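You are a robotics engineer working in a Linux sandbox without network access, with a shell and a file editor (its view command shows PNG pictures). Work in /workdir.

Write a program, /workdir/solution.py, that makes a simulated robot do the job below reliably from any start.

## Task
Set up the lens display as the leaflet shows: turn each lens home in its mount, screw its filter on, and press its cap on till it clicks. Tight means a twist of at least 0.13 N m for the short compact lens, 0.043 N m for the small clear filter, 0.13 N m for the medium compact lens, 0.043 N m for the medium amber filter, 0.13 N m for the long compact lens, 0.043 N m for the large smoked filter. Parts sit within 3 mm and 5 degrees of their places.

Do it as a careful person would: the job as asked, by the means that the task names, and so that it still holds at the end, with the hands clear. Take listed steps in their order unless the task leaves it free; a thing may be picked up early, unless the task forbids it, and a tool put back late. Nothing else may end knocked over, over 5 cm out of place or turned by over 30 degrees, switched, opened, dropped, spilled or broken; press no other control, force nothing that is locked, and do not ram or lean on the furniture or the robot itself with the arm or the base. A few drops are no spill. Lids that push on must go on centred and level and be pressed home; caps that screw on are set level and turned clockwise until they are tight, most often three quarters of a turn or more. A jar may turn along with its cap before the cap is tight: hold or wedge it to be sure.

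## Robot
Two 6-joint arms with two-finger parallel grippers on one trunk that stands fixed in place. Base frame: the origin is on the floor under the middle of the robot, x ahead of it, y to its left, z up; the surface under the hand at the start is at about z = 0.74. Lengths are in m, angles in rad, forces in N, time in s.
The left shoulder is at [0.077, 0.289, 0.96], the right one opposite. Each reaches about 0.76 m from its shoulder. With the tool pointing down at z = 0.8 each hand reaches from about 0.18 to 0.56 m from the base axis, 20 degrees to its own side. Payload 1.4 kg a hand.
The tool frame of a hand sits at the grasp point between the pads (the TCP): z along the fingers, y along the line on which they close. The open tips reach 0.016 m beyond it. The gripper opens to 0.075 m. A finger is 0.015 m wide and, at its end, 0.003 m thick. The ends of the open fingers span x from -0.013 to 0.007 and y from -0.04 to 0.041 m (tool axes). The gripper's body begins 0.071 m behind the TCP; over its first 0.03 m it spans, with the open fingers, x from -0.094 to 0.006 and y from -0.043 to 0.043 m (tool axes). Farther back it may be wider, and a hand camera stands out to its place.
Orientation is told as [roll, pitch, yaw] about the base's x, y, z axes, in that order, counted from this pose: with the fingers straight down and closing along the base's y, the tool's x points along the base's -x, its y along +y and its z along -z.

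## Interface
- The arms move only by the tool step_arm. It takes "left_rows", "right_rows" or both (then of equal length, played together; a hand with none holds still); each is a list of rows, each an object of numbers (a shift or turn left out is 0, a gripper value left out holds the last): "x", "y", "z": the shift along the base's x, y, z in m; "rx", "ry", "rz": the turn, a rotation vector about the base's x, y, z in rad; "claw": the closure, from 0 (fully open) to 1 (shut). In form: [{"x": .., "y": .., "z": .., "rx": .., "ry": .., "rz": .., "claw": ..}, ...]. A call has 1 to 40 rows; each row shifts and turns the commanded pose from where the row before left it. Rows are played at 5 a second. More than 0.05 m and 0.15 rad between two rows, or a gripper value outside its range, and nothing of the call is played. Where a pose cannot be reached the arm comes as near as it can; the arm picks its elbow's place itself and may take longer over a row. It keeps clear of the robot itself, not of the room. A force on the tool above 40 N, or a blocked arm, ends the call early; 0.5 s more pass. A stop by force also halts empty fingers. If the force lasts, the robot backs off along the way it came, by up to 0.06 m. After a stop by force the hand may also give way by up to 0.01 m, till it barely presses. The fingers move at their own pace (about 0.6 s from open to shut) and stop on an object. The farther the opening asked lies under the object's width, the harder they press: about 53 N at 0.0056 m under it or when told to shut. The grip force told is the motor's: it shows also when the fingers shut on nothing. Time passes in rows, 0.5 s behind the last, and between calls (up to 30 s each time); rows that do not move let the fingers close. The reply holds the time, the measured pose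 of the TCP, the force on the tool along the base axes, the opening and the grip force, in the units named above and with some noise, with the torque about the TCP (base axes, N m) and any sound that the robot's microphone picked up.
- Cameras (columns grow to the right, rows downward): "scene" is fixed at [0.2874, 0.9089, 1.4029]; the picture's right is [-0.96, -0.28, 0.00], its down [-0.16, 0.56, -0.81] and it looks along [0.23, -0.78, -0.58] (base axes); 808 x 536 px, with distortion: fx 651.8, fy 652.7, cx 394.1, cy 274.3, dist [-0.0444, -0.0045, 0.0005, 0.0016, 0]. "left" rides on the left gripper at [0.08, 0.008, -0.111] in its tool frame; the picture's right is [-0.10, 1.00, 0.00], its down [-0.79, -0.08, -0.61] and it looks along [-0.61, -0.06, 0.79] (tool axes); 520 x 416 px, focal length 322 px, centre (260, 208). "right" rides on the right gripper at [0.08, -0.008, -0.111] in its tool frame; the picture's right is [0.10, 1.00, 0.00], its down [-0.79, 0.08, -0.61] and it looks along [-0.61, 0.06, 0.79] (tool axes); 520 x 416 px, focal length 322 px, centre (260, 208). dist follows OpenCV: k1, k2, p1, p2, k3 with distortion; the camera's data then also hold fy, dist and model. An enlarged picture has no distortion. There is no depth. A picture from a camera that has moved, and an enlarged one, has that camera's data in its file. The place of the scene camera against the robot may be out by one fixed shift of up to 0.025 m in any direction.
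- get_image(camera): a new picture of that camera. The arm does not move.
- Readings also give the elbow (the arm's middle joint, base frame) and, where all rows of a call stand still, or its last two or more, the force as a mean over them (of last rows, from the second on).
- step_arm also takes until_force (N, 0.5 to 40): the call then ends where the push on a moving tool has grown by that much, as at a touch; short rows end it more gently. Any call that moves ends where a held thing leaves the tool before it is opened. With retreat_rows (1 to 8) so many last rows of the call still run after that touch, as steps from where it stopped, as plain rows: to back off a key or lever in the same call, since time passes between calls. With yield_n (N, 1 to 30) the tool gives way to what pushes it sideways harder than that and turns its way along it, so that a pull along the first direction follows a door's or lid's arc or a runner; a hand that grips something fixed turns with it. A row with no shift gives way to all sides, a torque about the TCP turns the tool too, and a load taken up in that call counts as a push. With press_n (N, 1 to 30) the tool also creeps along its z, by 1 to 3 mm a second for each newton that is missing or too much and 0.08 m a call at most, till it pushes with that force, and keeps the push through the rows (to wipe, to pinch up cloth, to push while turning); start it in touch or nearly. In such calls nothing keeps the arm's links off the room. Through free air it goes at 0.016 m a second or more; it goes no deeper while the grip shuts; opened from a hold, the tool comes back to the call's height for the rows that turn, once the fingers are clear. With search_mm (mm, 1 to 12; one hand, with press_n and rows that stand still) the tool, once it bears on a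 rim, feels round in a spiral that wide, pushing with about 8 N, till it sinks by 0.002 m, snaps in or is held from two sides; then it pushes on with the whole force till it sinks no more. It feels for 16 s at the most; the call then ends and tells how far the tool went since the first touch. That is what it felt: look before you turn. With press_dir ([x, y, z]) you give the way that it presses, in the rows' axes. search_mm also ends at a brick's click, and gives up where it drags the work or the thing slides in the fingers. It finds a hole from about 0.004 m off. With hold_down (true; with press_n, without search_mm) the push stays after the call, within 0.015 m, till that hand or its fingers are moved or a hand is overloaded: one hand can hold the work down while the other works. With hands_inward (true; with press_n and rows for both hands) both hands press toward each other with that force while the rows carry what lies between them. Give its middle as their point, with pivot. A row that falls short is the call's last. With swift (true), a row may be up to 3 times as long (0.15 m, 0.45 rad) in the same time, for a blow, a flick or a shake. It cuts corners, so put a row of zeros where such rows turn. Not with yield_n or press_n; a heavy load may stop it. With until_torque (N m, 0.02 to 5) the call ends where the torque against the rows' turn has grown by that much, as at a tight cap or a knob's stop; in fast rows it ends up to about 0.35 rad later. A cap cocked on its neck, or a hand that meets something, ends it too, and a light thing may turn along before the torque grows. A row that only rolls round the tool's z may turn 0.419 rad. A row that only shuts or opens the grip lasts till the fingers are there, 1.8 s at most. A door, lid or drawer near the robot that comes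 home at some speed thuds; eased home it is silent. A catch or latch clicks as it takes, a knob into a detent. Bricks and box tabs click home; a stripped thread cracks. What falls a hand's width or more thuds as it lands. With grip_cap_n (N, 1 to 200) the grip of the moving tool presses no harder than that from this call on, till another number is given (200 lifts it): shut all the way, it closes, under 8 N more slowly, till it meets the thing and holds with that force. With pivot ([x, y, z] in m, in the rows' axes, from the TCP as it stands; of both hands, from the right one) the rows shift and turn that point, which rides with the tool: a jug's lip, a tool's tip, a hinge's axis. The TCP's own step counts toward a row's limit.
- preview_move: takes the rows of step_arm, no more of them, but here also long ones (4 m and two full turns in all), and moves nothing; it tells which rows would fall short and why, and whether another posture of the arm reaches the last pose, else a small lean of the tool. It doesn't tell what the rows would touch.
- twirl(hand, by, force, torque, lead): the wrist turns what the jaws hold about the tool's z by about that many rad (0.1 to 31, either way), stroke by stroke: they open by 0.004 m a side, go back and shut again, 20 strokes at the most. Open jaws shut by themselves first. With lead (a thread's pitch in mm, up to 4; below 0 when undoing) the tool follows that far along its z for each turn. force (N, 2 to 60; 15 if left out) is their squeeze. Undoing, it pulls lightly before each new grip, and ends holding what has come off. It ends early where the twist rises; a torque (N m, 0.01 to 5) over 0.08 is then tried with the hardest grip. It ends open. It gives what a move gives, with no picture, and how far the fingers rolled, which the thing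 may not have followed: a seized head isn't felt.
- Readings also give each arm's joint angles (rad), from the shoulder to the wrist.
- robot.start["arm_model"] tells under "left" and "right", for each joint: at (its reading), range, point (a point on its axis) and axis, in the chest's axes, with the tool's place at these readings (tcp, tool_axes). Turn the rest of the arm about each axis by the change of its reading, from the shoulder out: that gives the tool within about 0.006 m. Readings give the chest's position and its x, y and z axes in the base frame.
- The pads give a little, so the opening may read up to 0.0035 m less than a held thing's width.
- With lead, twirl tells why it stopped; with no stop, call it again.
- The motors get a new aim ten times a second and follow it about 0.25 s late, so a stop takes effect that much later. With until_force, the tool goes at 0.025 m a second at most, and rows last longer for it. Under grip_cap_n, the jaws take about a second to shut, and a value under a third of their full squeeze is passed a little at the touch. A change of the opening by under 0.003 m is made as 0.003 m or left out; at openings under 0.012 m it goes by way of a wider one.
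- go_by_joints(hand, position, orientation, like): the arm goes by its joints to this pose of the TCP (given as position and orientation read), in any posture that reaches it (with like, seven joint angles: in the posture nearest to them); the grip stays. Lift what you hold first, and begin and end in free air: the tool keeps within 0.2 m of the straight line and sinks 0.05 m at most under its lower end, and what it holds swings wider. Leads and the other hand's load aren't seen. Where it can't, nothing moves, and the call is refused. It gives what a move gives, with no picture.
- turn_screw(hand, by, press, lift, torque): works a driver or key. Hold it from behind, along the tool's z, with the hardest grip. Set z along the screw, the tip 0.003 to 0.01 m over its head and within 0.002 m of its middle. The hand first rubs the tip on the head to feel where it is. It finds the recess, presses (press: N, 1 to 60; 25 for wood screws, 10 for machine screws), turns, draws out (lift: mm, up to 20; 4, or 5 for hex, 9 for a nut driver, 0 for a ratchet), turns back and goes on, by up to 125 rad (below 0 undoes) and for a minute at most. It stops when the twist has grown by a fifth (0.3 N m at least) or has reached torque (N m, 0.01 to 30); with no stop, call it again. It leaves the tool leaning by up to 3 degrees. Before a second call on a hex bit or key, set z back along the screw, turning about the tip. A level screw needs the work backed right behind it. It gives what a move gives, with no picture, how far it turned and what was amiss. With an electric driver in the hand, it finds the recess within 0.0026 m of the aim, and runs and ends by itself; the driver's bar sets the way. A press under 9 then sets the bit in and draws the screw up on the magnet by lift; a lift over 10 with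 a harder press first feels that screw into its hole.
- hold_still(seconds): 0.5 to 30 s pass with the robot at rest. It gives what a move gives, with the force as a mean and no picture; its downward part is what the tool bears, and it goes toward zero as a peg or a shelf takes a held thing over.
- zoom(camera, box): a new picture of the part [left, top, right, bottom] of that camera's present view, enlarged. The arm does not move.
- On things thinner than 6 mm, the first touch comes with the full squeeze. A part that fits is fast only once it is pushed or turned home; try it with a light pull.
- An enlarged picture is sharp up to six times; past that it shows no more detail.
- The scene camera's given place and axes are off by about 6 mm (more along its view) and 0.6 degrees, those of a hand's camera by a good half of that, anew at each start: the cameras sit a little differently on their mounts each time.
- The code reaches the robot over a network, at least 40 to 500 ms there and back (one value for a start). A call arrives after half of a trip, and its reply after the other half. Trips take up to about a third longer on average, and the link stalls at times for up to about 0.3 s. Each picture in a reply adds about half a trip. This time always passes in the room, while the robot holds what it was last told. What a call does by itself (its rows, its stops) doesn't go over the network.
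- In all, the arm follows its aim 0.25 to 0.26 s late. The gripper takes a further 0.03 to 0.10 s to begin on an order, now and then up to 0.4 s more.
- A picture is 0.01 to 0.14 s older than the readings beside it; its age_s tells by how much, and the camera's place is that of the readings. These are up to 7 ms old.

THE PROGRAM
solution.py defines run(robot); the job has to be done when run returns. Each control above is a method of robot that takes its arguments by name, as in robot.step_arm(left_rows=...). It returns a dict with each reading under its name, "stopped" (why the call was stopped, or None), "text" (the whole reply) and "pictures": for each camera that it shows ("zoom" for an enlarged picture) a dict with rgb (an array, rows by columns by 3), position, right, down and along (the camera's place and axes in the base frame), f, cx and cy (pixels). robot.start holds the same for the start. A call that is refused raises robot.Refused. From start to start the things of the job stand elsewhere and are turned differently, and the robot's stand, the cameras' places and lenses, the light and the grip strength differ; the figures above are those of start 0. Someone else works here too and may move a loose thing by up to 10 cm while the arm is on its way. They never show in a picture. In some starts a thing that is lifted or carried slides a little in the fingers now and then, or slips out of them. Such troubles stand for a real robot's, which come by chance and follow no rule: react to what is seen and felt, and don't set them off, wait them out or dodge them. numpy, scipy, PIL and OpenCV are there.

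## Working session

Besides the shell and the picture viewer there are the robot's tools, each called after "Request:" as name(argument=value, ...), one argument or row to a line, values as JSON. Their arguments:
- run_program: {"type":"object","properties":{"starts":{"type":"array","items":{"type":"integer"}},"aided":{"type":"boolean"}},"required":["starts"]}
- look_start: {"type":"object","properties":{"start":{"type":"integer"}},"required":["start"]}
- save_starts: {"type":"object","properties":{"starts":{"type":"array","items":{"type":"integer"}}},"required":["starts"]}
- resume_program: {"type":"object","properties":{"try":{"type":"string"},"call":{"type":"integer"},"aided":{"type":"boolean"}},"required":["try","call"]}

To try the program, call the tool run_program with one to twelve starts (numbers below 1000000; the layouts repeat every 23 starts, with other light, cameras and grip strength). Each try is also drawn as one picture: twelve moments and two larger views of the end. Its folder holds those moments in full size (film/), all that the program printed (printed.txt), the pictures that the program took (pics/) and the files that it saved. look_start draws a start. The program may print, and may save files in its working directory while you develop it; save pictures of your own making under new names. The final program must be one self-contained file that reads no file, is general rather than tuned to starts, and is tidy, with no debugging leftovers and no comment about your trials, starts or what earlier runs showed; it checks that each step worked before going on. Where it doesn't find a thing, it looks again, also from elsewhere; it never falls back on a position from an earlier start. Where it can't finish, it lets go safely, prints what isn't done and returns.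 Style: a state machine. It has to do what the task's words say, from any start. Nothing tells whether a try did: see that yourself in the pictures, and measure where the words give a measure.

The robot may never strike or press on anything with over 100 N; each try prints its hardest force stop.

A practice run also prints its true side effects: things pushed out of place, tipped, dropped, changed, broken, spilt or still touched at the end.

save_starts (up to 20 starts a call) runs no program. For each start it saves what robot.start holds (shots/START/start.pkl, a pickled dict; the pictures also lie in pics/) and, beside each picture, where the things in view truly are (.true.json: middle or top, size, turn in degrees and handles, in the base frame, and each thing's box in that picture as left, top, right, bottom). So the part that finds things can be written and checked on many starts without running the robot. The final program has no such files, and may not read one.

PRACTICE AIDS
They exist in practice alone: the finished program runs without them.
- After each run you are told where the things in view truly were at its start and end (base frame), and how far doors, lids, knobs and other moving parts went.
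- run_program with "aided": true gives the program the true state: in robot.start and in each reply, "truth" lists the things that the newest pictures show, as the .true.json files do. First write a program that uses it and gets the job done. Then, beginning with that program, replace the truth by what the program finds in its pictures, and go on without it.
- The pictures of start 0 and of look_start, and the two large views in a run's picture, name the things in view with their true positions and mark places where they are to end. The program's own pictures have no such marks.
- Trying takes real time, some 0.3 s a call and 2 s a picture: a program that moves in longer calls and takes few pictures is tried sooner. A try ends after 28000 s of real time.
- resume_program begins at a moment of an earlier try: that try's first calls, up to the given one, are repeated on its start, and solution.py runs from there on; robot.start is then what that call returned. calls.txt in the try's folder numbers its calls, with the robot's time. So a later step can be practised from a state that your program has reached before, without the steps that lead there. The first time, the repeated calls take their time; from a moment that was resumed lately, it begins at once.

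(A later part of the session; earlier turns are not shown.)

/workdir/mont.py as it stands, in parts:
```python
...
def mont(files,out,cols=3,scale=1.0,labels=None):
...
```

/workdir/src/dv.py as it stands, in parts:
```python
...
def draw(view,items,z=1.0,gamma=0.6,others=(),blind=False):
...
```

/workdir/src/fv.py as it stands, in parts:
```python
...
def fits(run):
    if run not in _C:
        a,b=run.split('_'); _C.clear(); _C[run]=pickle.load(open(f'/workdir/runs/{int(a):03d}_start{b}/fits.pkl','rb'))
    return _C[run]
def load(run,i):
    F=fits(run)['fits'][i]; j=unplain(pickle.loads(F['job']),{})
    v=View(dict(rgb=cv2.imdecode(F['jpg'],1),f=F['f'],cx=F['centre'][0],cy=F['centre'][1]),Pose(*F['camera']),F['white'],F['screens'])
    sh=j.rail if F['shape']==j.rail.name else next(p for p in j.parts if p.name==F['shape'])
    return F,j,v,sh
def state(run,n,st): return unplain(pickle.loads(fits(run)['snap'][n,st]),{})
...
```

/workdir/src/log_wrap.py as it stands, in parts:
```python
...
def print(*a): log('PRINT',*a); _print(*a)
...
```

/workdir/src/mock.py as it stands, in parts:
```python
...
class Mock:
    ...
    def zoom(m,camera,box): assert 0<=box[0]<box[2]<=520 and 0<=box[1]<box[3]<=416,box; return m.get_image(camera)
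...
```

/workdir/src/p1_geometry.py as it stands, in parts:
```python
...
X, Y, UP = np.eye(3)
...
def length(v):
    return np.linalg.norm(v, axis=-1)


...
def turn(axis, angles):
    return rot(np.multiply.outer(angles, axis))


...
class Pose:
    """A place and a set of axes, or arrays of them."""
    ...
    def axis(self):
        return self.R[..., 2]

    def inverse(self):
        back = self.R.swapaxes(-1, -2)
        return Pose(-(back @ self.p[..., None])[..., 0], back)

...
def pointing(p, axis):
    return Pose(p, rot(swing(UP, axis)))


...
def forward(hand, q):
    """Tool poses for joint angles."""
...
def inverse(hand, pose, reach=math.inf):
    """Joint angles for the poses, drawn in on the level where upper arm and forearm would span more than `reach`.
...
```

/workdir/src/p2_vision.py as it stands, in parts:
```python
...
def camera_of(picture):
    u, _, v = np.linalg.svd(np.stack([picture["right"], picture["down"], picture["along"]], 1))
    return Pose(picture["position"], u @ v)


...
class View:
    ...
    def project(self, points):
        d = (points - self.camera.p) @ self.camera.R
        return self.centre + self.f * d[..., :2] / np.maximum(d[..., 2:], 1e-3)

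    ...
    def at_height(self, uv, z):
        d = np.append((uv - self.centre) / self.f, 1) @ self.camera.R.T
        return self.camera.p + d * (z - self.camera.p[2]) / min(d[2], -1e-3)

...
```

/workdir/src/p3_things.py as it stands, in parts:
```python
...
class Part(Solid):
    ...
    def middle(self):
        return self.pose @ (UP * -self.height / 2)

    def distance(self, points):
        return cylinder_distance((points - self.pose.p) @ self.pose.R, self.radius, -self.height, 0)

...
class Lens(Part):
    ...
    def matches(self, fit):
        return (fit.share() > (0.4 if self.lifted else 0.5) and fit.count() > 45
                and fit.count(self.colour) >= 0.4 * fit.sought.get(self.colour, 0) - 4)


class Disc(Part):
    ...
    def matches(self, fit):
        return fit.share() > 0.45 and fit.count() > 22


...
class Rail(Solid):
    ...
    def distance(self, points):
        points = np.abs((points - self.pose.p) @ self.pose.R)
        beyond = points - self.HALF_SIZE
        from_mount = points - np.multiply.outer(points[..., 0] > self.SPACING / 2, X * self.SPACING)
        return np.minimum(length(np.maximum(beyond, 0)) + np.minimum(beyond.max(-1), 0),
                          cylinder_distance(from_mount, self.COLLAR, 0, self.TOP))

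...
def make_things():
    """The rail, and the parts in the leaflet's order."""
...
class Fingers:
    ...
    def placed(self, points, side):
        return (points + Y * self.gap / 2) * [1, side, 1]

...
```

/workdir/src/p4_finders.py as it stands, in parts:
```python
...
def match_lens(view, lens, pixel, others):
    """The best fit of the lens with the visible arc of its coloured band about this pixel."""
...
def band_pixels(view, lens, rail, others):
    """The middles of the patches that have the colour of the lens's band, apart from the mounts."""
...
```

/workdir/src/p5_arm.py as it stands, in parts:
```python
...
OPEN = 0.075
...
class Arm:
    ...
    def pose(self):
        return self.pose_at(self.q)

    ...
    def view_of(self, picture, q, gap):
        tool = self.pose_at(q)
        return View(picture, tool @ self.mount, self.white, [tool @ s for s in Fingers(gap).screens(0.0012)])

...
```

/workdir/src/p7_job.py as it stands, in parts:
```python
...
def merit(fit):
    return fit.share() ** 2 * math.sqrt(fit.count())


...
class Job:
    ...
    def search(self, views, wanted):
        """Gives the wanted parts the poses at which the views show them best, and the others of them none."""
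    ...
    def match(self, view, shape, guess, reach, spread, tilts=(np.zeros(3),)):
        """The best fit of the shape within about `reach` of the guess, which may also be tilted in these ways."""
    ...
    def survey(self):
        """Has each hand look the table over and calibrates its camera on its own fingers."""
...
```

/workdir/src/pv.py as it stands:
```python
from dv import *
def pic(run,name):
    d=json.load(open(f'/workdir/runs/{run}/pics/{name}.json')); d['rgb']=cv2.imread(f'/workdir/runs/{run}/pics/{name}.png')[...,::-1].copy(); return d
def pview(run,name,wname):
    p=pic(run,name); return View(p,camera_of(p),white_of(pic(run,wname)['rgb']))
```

```bash
cd /workdir/runs; head -22 039_start111/log.txt | cut -c1-170; echo; grep -n "== roll" 039_start107/log.txt | head; awk '/== roll/{c++} c>=1{print; n++} n>45{exit}' 039_start107/log.txt | cut -c1-175
```

```text
   0    0.0 == survey   
  46   55.9 == calibrate  right 
  80  112.3     left [ 0.  -0.2 -0.   1.3  0.8 -3.2] [-3.3 2.5 -0.2]
  80  112.3     right [-0.1  0.1  0.1  4.5  2.8 -2.8] [8.9 6.5 -0.7]
  80  112.3     short lens [663.3 286.0 755.7][0.03 0.04 1.  ] true [666.0 278.0 760.0] tilt 0 yaw 138.0
  80  112.3     medium lens [424.6 428.5 763.2][ 0.01 -0.    1.  ] true [432.0 419.0 767.0] tilt 0 yaw 112.0
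  80  112.3     long lens [556.0 256.7 765.5][ 0.99  0.14 -0.02] true [560.0 252.0 769.0] tilt 90 yaw -172.0
  80  112.3     clear filter [454.5 -289.7 752.4][-0.01 -0.    1.  ] true [463.0 -287.0 759.0] tilt 0 yaw -77.0
  80  112.3     amber filter [349.6 -175.8 754.4][-0.    0.01  1.  ] true [354.0 -169.0 759.0] tilt 0 yaw -57.0
  80  112.3     smoked filter [400.6 -228.8 751.5][0.01 0.   1.  ] true [409.0 -228.0 759.0] tilt 0 yaw -37.0
  80  112.3     small cap [463.1 -174.3 751.2][0.01 0.   1.  ] true [466.0 -175.0 759.0] tilt 0 yaw -72.0
  80  112.3     medium cap [519.1 -234.5 751.1][0.01 0.   1.  ] true [520.0 -234.0 759.0] tilt 0 yaw -58.0
  80  112.3     large cap [406.2 -118.4 757.2][-0.01  0.01  1.  ] true [412.0 -116.0 759.0] tilt 0 yaw -44.0
  80  112.3 == next_part  left 
  80  112.3 == find short lens left [663.3 286.0 755.7] true [666.0 278.0 760.0] tilt 0 yaw 138.0
  84  138.4     search#0 short lens [659.7 286.8 760.3][-0. -0.  1.] true [666.0 278.0 760.0] tilt 0 yaw 138.0
  84  138.4 == plan short lens left [659.7 286.8 760.3] true [666.0 278.0 760.0] tilt 0 yaw 138.0
  84  138.4    move left lean 36 cost 0.8 seat spots 74
  84  138.4 == pick short lens left [659.7 286.8 760.3] true [666.0 278.0 760.0] tilt 0 yaw 138.0
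  88  143.4     match#1 short lens  OK 0.93 150 d [-1.3 -0.9 1.7] tilt 0.2
  90  145.8     settle [-2.5 -0.1 -1.2] -> [-1.8 0.3 0.0] rot 0.1 calls 1
  93  148.8     match#2 short lens  OK 0.94 153 d [-0.7 -2.8 0.4] tilt 0.1

77: 229  321.1 == roll long lens left [684.7 526.4 766.4] true [681.0 513.0 769.0] tilt 90 yaw -92.0
 229  321.1 == roll long lens left [684.7 526.4 766.4] true [681.0 513.0 769.0] tilt 90 yaw -92.0
 230  323.7         rows 6 F [-2.5, -1.2, 0.9] T [-0.01, -0.01, 0.03] gap 0.0506 z 0.8381
 231  324.6     sync moved [-0.7 -0.1 -3.8] lead [-0.2  1.1  0.  -0.7  0.2 -0.3] [-0.2  0.7  0.2 -0.8  0.2 -0.3]
 233  325.8     match#17 long lens  OK 0.75 87 d [-3.0 -1.5 1.4] tilt 1.4
 234  329.6         rows 1 F [-0.7, -0.7, 0.7] T [0.01, 0.01, 0.01] gap 0.0068 z 0.8344
 235  330.9         rows 3 F [-2.5, -1.1, 0.4] T [-0.01, -0.01, 0.0] gap 0.0038 z 0.8076
 236  332.0         rows 2 F [-1.6, -0.5, 0.3] T [-0.02, 0.04, 0.03] gap 0.0038 z 0.8074
 237  332.8         rows 1 F [1.3, 0.7, 0.0] T [0.01, 0.02, -0.01] gap 0.0038 z 0.8082
 237  332.8     settle [-3.0 -0.8 4.2] -> [2.0 -0.3 4.9] rot 0.7 calls 2
 238  334.5         rows 5 F [-0.5, -1.2, 0.8] T [-0.04, 0.02, 0.01] gap 0.0038 z 0.8017
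 239  335.6         rows 2 F [-3.9, -0.9, 0.6] T [0.01, -0.02, 0.03] gap 0.0038 z 0.8013
 240  336.6         rows 2 F [-0.8, -0.9, 2.3] T [0.03, -0.02, 0.03] gap 0.0038 z 0.7976
 241  337.7         rows 2 F [-1.3, -1.2, 2.6] T [-0.01, -0.02, 0.0] gap 0.0038 z 0.7967
 241  337.7     lower [-0.0 0.5 1.4] rot 0.2 calls 4 
 242  341.4         rows 15 F [3.7, 0.6, 2.3] T [0.02, -0.01, 0.01] gap 0.0038 z 0.8005
 243  343.2         rows 6 F [0.4, -0.6, -0.6] T [0.01, -0.05, -0.02] gap 0.0038 z 0.8319
 244  344.8         rows 2 F [-1.4, -1.8, 0.3] T [0.01, 0.02, 0.01] gap 0.0504 z 0.8363
 247  346.8     match#18 long lens  OK 0.79 76 d [-9.3 -2.4 0.0] tilt 1.0
 247  346.8 == plan long lens left [650.2 523.1 768.3] true [649.0 514.0 769.0] tilt 90 yaw 179.0
 247  346.8    move left lean 130 cost 7.7 [427.6 552.4 769.0][ 0.7 -0.7  0. ] spots 90
 247  346.8 == pick long lens left [650.2 523.1 768.3] true [649.0 514.0 769.0] tilt 90 yaw 179.0
 251  360.3     match#19 long lens  OK 0.78 135 d [1.4 0.7 0.8] tilt 0.8
 254  363.5     settle [2.0 -2.6 2.6] -> [0.2 1.5 2.8] rot 0.3 calls 2
 257  367.7     rest calls 2 [-0.3 0.1 -0.8]
 258  367.7     match#20 long lens  OK 0.88 120 d [-0.2 3.6 0.1] tilt 0.5
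 268  377.0     settle [0.8 -5.4 6.4] -> [-0.4 0.9 2.0] rot 0.5 calls 10
 269  378.5     grip [57.2] 29.8 moved [1.7 -0.5 1.7]
 270  380.6 == carry long lens left [651.3 527.5 769.5] true [652.0 515.0 825.0] tilt 90 yaw 179.0
 274  389.9     match#21 long lens held OK 0.95 108 d [-0.6 0.5 -2.0] tilt 1.0
 274  389.9     bite [-89.5] lean 129
 274  389.9 == set_down long lens left [399.0 581.3 815.6] true [398.0 573.0 812.0] tilt 89 yaw 45.0
 279  395.9     lower [0.2 1.2 -0.0] rot 0.4 calls 4 true [399.0 573.0 769.0] tilt 90 yaw 45.0
 282  399.4 == plan long lens left [400.2 581.2 771.9] true [392.0 567.0 769.0] tilt 90 yaw 45.0
 282  399.4    move left lean 50 cost 3.4 [480.0 620.0 818.0][0. 0. 1.] spots 73
 282  399.4 == pick long lens left [400.2 581.2 771.9] true [392.0 567.0 769.0] tilt 90 yaw 45.0
 286  408.9     match#22 long lens  OK 0.94 194 d [-7.0 -5.4 -1.2] tilt 0.6
 288  411.2     settle [0.0 -1.8 -3.1] -> [-0.4 -1.9 -4.0] rot 0.7 calls 1
 291  413.9     match#23 long lens  OK 0.94 183 d [-1.7 1.8 1.0] tilt 0.7
 294  417.0     settle [4.6 -2.3 4.5] -> [-0.7 0.1 -1.6] rot 0.2 calls 3
 295  418.4     grip [57.4] 30.2 moved [0.3 -0.4 -0.1]
 296  420.5 == carry long lens left [391.5 577.6 771.7] true [389.0 566.0 811.0] tilt 90 yaw 44.0
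 300  428.2     match#24 long lens held OK 0.90 103 d [0.7 0.7 0.9] tilt 0.6
 300  428.2     bite [-53.5] lean 50
 300  428.2 == set_down long lens left [478.0 618.7 824.0] true [478.0 608.0 822.0] tilt 1 yaw -177.0
 304  433.2     lower [0.1 -0.1 -2.5] rot 0.2 calls 3 true [481.0 610.0 779.0] tilt 1 yaw -177.0
 307  436.7 == plan long lens left [480.2 620.0 779.5] true [482.0 609.0 779.0] tilt 0 yaw -177.0
```

```bash
cd /workdir/runs; sed -n 215,248p 038_start107/calls.txt | tr '\n' ';'; echo; cd ../src; cat > t45.py <<'E'
from pv import *
from fv import *
import os
def calibrated(run_dev,hand):
    F=fits(run_dev); k=sorted(F['snap'])[0]; j=state(run_dev,*k); return j,next(a for a in j.arms if a.hand==hand)
def cview(run,name,arm,gap=OPEN):
    st=pic(run,'000_'+arm.hand); p=pic(run,name)
    return p
if __name__=='__main__':
    j,arm=calibrated('39_107','left')
    for i in (16,17,18):
        F,jj,v,sh=load('39_107',i); print(i,F['shape'],v.camera.p,v.f,v.centre,F['fit'][0])
    for n in ('256_zoom','260_zoom','278_zoom'): d=pic('038_start107',n); print(n,d['position'],d['along'],d['f'],d['cx'],d['cy'])
    for f in sorted(glob.glob('/workdir/runs/039_start107/pics/2[5-9]*zoom.json')):
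        d=json.load(open(f)); print(os.path.basename(f),d['position'],d['along'],d['f'],d['cx'],d['cy'])
E
python t45.py; python fv.py 39_107:16,17,18
```

```text
215 307.1 s step_arm;216 308.9 s step_arm;217 309.9 s step_arm;218 311.0 s step_arm;219 312.5 s step_arm;220 316.0 s step_arm;221 316.9 s go_by_joints;222 318.0 s hold_still;223 318.2 s zoom;224 320.6 s step_arm;225 321.5 s go_by_joints;226 322.6 s hold_still;227 322.8 s zoom;228 327.2 s step_arm;229 328.5 s step_arm;230 329.6 s step_arm;231 330.4 s step_arm;232 331.9 s step_arm;233 333.0 s step_arm;234 334.0 s step_arm;235 335.1 s step_arm;236 336.2 s step_arm;237 337.3 s step_arm;238 340.9 s step_arm;239 342.8 s step_arm;240 344.4 s step_arm;241 345.2 s go_by_joints;242 346.4 s hold_still;243 346.6 s zoom;244 348.7 s step_arm;245 349.6 s go_by_joints;246 350.7 s hold_still;247 350.9 s zoom;248 352.8 s step_arm;
16 long lens [0.4663 0.4441 0.9168] 481.9 [231.6 310.8] [0.6849 0.5654 0.7668]
17 long lens [0.5338 0.4754 0.8449] 517.5 [245.6 333.8] [0.682  0.5639 0.7683]
18 long lens [0.5342 0.4763 0.8464] 413.0 [222.9 266.4] [0.6506 0.5621 0.7683]
256_zoom [0.477, 0.4345, 0.9088] [0.8982, 0.2719, -0.3452] 480.5 233.9 309.9
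260_zoom [0.5488, 0.4643, 0.8413] [0.9553, 0.2953, 0.0163] 498.7 243.0 321.7
278_zoom [0.548, 0.4663, 0.8406] [0.9562, 0.2919, 0.0175] 400.4 226.5 258.3
262_zoom.json [0.4766, 0.4328, 0.9099] [0.9001, 0.27, -0.342] 481.9 231.6 310.8
266_zoom.json [0.5461, 0.4642, 0.8378] [0.9546, 0.2982, 0.0023] 517.5 245.6 333.8
281_zoom.json [0.5468, 0.4649, 0.8393] [0.9552, 0.296, 0.0058] 413.0 222.9 266.4
286_zoom.json [0.6229, 0.3468, 0.8266] [0.1217, 0.9749, -0.1866] 528.1 265.7 321.0
293_zoom.json [0.6357, 0.3751, 0.8013] [0.132, 0.9725, -0.1918] 623.4 257.1 282.4
```

View /workdir/v/a.png

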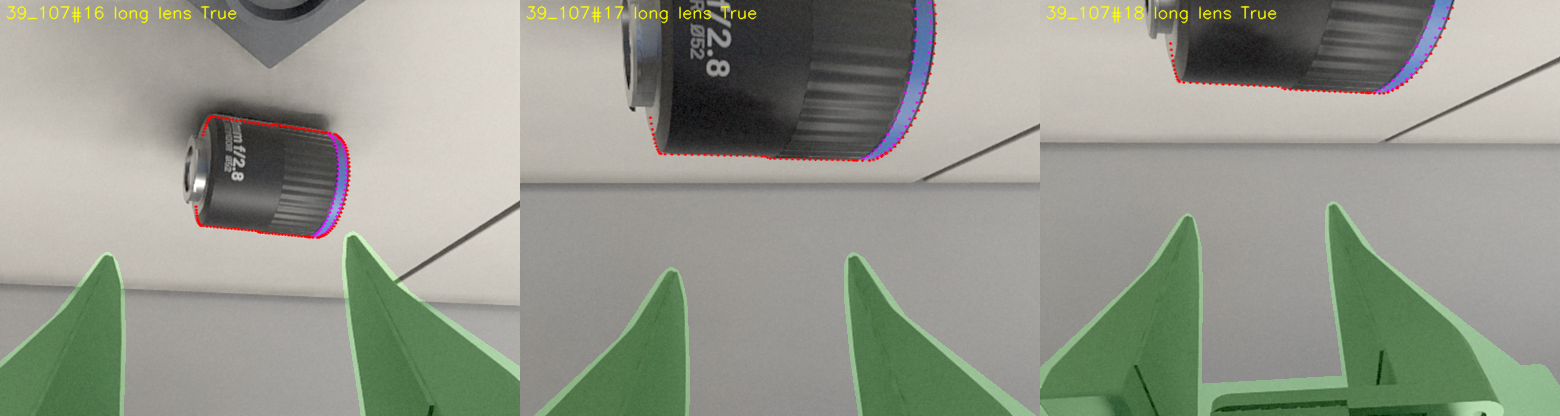

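```bash
cd /workdir/src; cat > t46.py <<'E'
from pv import *
import os
rail,parts=make_things(); L=parts[1]; run='038_start105'; ims=[]; lab=[]
for f in sorted(glob.glob(f'/workdir/runs/{run}/pics/*.png'),key=lambda f:int(os.path.basename(f).split('_')[0])):
    n=os.path.basename(f)[:-4]; k=int(n.split('_')[0])
    if not 195<k<420 or 'scene' in n: continue
    d=pic(run,n); v=pview(run,n,'000_left'); T=np.array([0.33,0.19,0.75]); uv=v.project(T); out=[]
    for p in band_pixels(v,L,rail,[]):
        w=v.at_height(p,0.76)
        if length(w[:2]-[0.48,0.122])>0.05:
            ft=match_lens(v,L,p,[]); out.append((ft,p))
    if out:
        for ft,p in out: print(n,v.camera.p.round(2),ft.pose.p.round(3),ft.pose.axis.round(2),ft.sought,ft.found,L.matches(ft))
        if k>250: ims.append(cv2.resize(draw(v,[(L,ft.pose) for ft,p in out]),(520,416))); lab.append(n)
mont(ims[:9],'../v/a.png',3,1.0,lab[:9])
E
python t46.py | cut -c1-190
```

```text
239_left [0.22 0.38 1.1 ] [0.246 0.181 0.741] [ 0.    0.02 -1.  ] {'green': 33, 'light': 66} {'green': 14, 'light': 66} True
292_right [ 0.23 -0.23  1.11] [0.252 0.139 0.739] [-0.01 -0.14 -0.99] {'green': 22, 'light': 19} {'green': 14, 'light': 19} False
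322_right [ 0.17 -0.25  1.05] [0.448 0.043 0.789] [0.16 0.2  0.97] {'green': 64, 'light': 117} {'green': 25, 'light': 42} False
326_right [ 0.15 -0.22  1.05] [0.446 0.043 0.79 ] [0.1  0.24 0.97] {'green': 63, 'light': 118} {'green': 26, 'light': 37} False
326_right [ 0.15 -0.22  1.05] [0.265 0.171 0.723] [-0.04 -0.05 -1.  ] {'green': 64, 'light': 116} {'green': 44, 'light': 116} True
379_left [0.22 0.38 1.1 ] [0.246 0.18  0.739] [-0.    0.04 -1.  ] {'green': 32, 'light': 63} {'green': 13, 'light': 59} True
```

View /workdir/v/a.png

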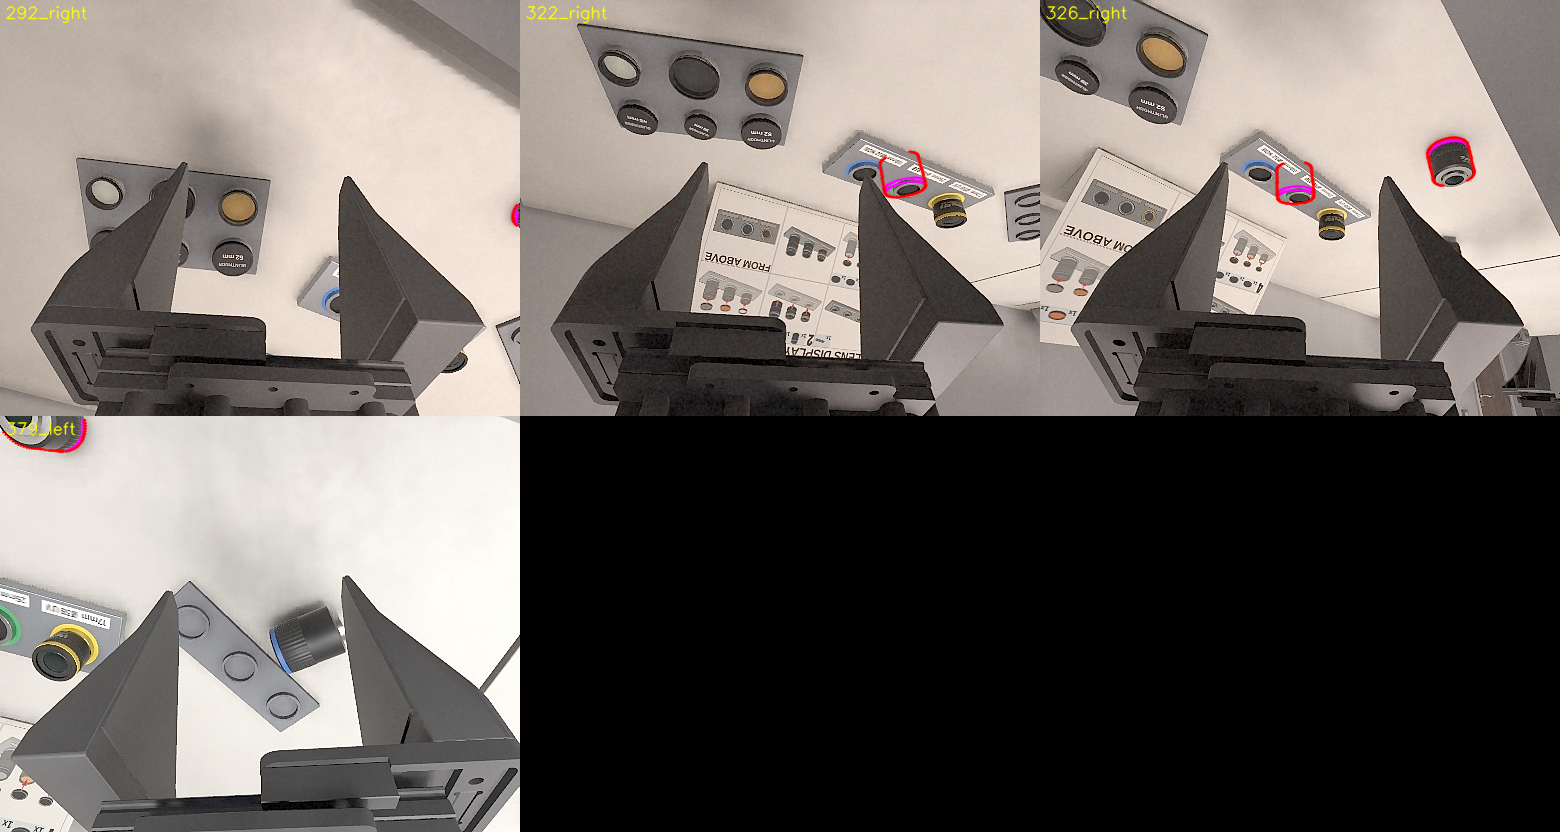

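```bash
cd /workdir/src; cat > rp.py <<'E'
"""replay of a final run's pictures with the calibration of a dev run on the same start"""
from pv import *
from fv import *
import os
def names(run): return [os.path.basename(f)[:-4] for f in sorted(glob.glob(f'/workdir/runs/{run}/pics/*.png'),key=lambda f:int(os.path.basename(f).split('_')[0]))]
def job_of(dev): return state(dev,*sorted(fits(dev)['snap'])[0])
def given_mount(arm,dev):
    a,b=dev.split('_'); run=f'{int(a):03d}_start{b}'; S=pickle.load(open(f'/workdir/runs/{run}/survey.pkl','rb'))
    h,q,p=next(s for s in S if s[0]==arm.hand); return forward(h,q).inverse()@camera_of(p)
def view(run,n,arm,dev,gap=OPEN):
    p=pic(run,n); q=inverse(arm.hand,camera_of(p)@given_mount(arm,dev).inverse()); return arm.view_of(p,q,gap)
E
cat > t47.py <<'E'
from rp import *
run,dev='038_start111','39_111'; j=job_of(dev); A={a.hand:a for a in j.arms}
vs=[view(run,n,A[n.split('_')[1]],dev) for n in names(run) if 0<int(n.split('_')[0])<100 and n.split('_')[1] in A]
j.search(vs,j.parts)
for p in j.parts: print(p.name,None if p.pose is None else (p.middle.round(3),p.pose.axis.round(2)))
for n in ('103_zoom','108_zoom'):
    v=view(run,n,A['left'],dev); L=j.parts[0]; L.pose=None; oth=j.placed(); px=band_pixels(v,L,j.rail,oth); print(n,px,band_pixels(v,L,j.rail,[]))
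    for p in band_pixels(v,L,j.rail,[]):
        f=match_lens(v,L,p,oth); print(f.pose.p,f.pose.axis,f.sought,f.found,L.matches(f),[round(float(o.distance(f.pose.p)),3) for o in oth])
run,dev='038_start105','39_105'; j=job_of(dev); A={a.hand:a for a in j.arms}
ns=[n for n in names(run) if 'zoom' in n and 200<int(n.split('_')[0])<345]
mont([cv2.resize(pic(run,n)['rgb'][...,::-1],(390,312)) for n in ns][:12],'../v/a.png',4,1.0,ns[:12])
E
python t47.py
```

```text
short lens (array([0.661, 0.287, 0.755]), array([0.02, 0.01, 1.  ]))
medium lens (array([0.425, 0.429, 0.763]), array([ 0.02, -0.01,  1.  ]))
long lens (array([0.628, 0.27 , 0.774]), array([-0.96, -0.26, -0.11]))
clear filter (array([ 0.453, -0.29 ,  0.754]), array([-0.01, -0.  ,  1.  ]))
amber filter (array([ 0.349, -0.173,  0.757]), array([-0.01,  0.02,  1.  ]))
smoked filter (array([ 0.401, -0.23 ,  0.75 ]), array([0.01, 0.01, 1.  ]))
small cap (array([ 0.462, -0.177,  0.748]), array([0.02, 0.01, 1.  ]))
medium cap (array([ 0.518, -0.235,  0.751]), array([0.01, 0.  , 1.  ]))
large cap (array([ 0.407, -0.118,  0.758]), array([-0.01,  0.01,  1.  ]))
103_zoom [] [array([265.4888, 170.2805])]
[0.6612 0.2873 0.7794] [-0.0286 -0.0127  0.9995] {'yellow': 13, 'light': 54} {'yellow': 13, 'light': 45} True [0.248, -0.002, 0.593, 0.532, 0.552, 0.484, 0.517, 0.451]
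108_zoom [] [array([262.2885, 211.154 ])]
[0.6501 0.2783 0.7831] [-0.17   -0.2917  0.9413] {'light': 2} {'light': 2} False [0.244, -0.015, 0.581, 0.518, 0.539, 0.472, 0.506, 0.437]
```

View /workdir/v/a.png

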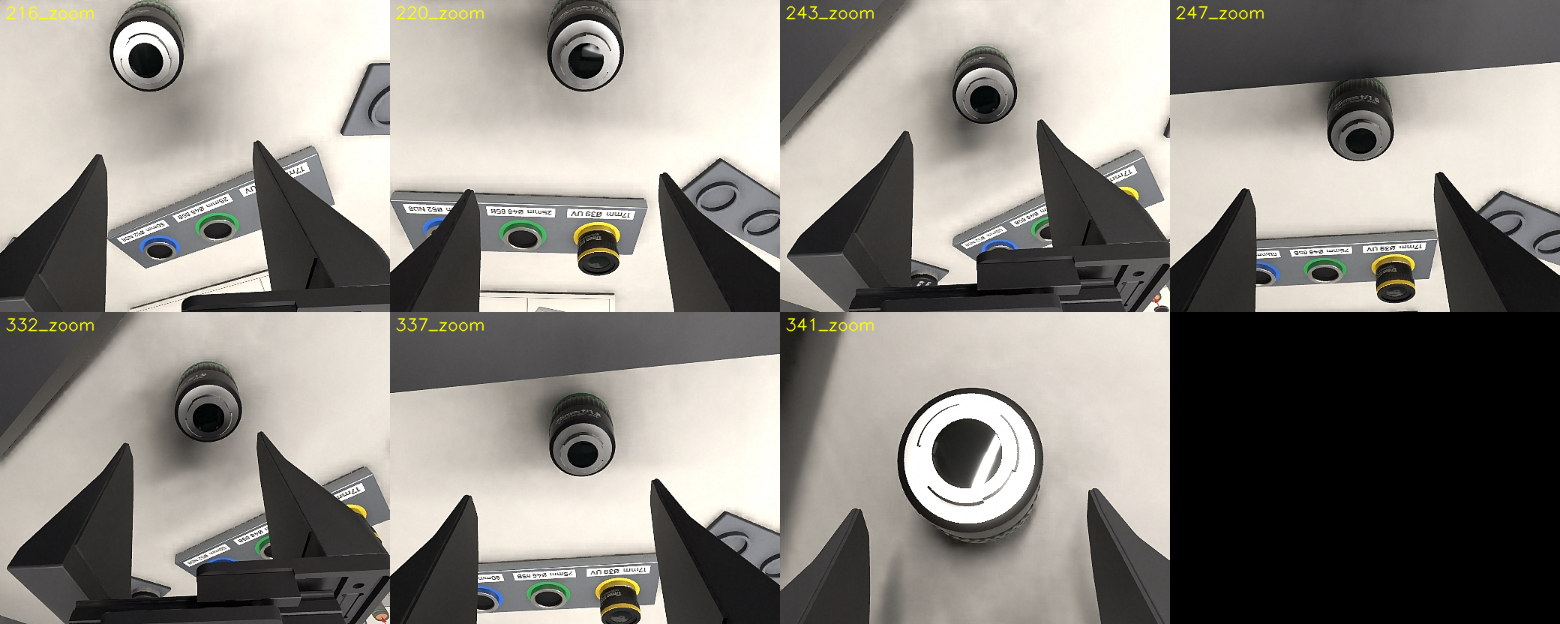

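```bash
cd /workdir/src; cat > t48.py <<'E'
from rp import *
run,dev='038_start111','39_111'; j=job_of(dev); A={a.hand:a for a in j.arms}; L=j.parts[2]; ims=[];lab=[]
for n in names(run):
    if 0<int(n.split('_')[0])<100 and n.split('_')[1] in A:
        v=view(run,n,A[n.split('_')[1]],dev)
        for p in band_pixels(v,L,j.rail,[]):
            f=match_lens(v,L,p,[]); print(n,f.pose.p.round(3),f.pose.axis.round(2),f.sought,f.found,L.matches(f),'%.1f'%merit(f))
            if L.matches(f) and f.pose.axis[0]<0: ims.append(draw(v,[(L,f.pose)])); lab.append(n)
run,dev='038_start105','39_105'; j=job_of(dev); A={a.hand:a for a in j.arms}; L=j.parts[1]; j.arm=A['left']; j.part=L
for n in ('216_zoom','220_zoom','243_zoom','247_zoom','332_zoom','337_zoom','341_zoom'):
    v=view(run,n,A['left'],dev); L.pose=pointing([0.248,0.18,0.74],-UP); L.pose=Pose(L.pose.p,turn(X,math.pi))
    f=j.match(v,L,L.pose,0.025,np.array([0.012,0.012,0.012,.15,.15,.15])); print(n,f.pose.p.round(3),f.pose.axis.round(2),f.sought,f.found,L.matches(f),band_pixels(v,L,j.rail,[]))
    if n in('243_zoom','247_zoom','332_zoom','337_zoom','341_zoom'): ims.append(draw(v,[(L,f.pose)])); lab.append(n)
mont(ims,'../v/a.png',3,1.0,lab)
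E
python t48.py | cut -c1-200
```

```text
015_left [0.591 0.26  0.769] [-0.96 -0.26 -0.11] {'blue': 26, 'light': 72} {'blue': 24, 'light': 36} True 2.9
021_left [0.58  0.26  0.775] [ 1.   -0.    0.03] {'blue': 36, 'light': 100} {'blue': 13, 'light': 43} False 1.3
026_left [0.589 0.266 0.768] [0.98 0.18 0.09] {'blue': 58, 'light': 155} {'blue': 8, 'light': 119} False 4.0
031_left [0.587 0.268 0.768] [0.96 0.23 0.13] {'blue': 60, 'light': 155} {'blue': 10, 'light': 113} False 3.6
055_right [0.584 0.255 0.766] [ 1.    0.07 -0.01] {'blue': 62, 'light': 93} {'blue': 22, 'light': 56} True 2.2
065_right [0.598 0.274 0.763] [ 0.97  0.23 -0.04] {'blue': 48, 'light': 138} {'blue': 3, 'light': 87} False 2.2
093_left [0.597 0.269 0.768] [ 0.68  0.73 -0.06] {'blue': 35, 'light': 74} {'blue': 5, 'light': 24} False 0.4
216_zoom [0.244 0.178 0.742] [-0.01 -0.   -1.  ] {'green': 23, 'light': 105} {'green': 1, 'light': 99} False []
220_zoom [0.246 0.179 0.742] [-0. -0. -1.] {'green': 8, 'light': 98} {'green': 0, 'light': 87} True []
243_zoom [0.244 0.178 0.742] [-0.01  0.   -1.  ] {'green': 38, 'light': 116} {'green': 3, 'light': 103} False []
247_zoom [0.245 0.179 0.742] [-0.  0. -1.] {'green': 54, 'light': 129} {'green': 14, 'light': 95} False []
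332_zoom [0.243 0.178 0.741] [-0.02  0.01 -1.  ] {'green': 40, 'light': 116} {'green': 5, 'light': 102} False []
337_zoom [0.245 0.178 0.741] [-0.02 -0.   -1.  ] {'green': 50, 'light': 119} {'green': 19, 'light': 105} True []
341_zoom [0.242 0.18  0.74 ] [-0.01  0.02 -1.  ] {'light': 111} {'light': 76} True []
```

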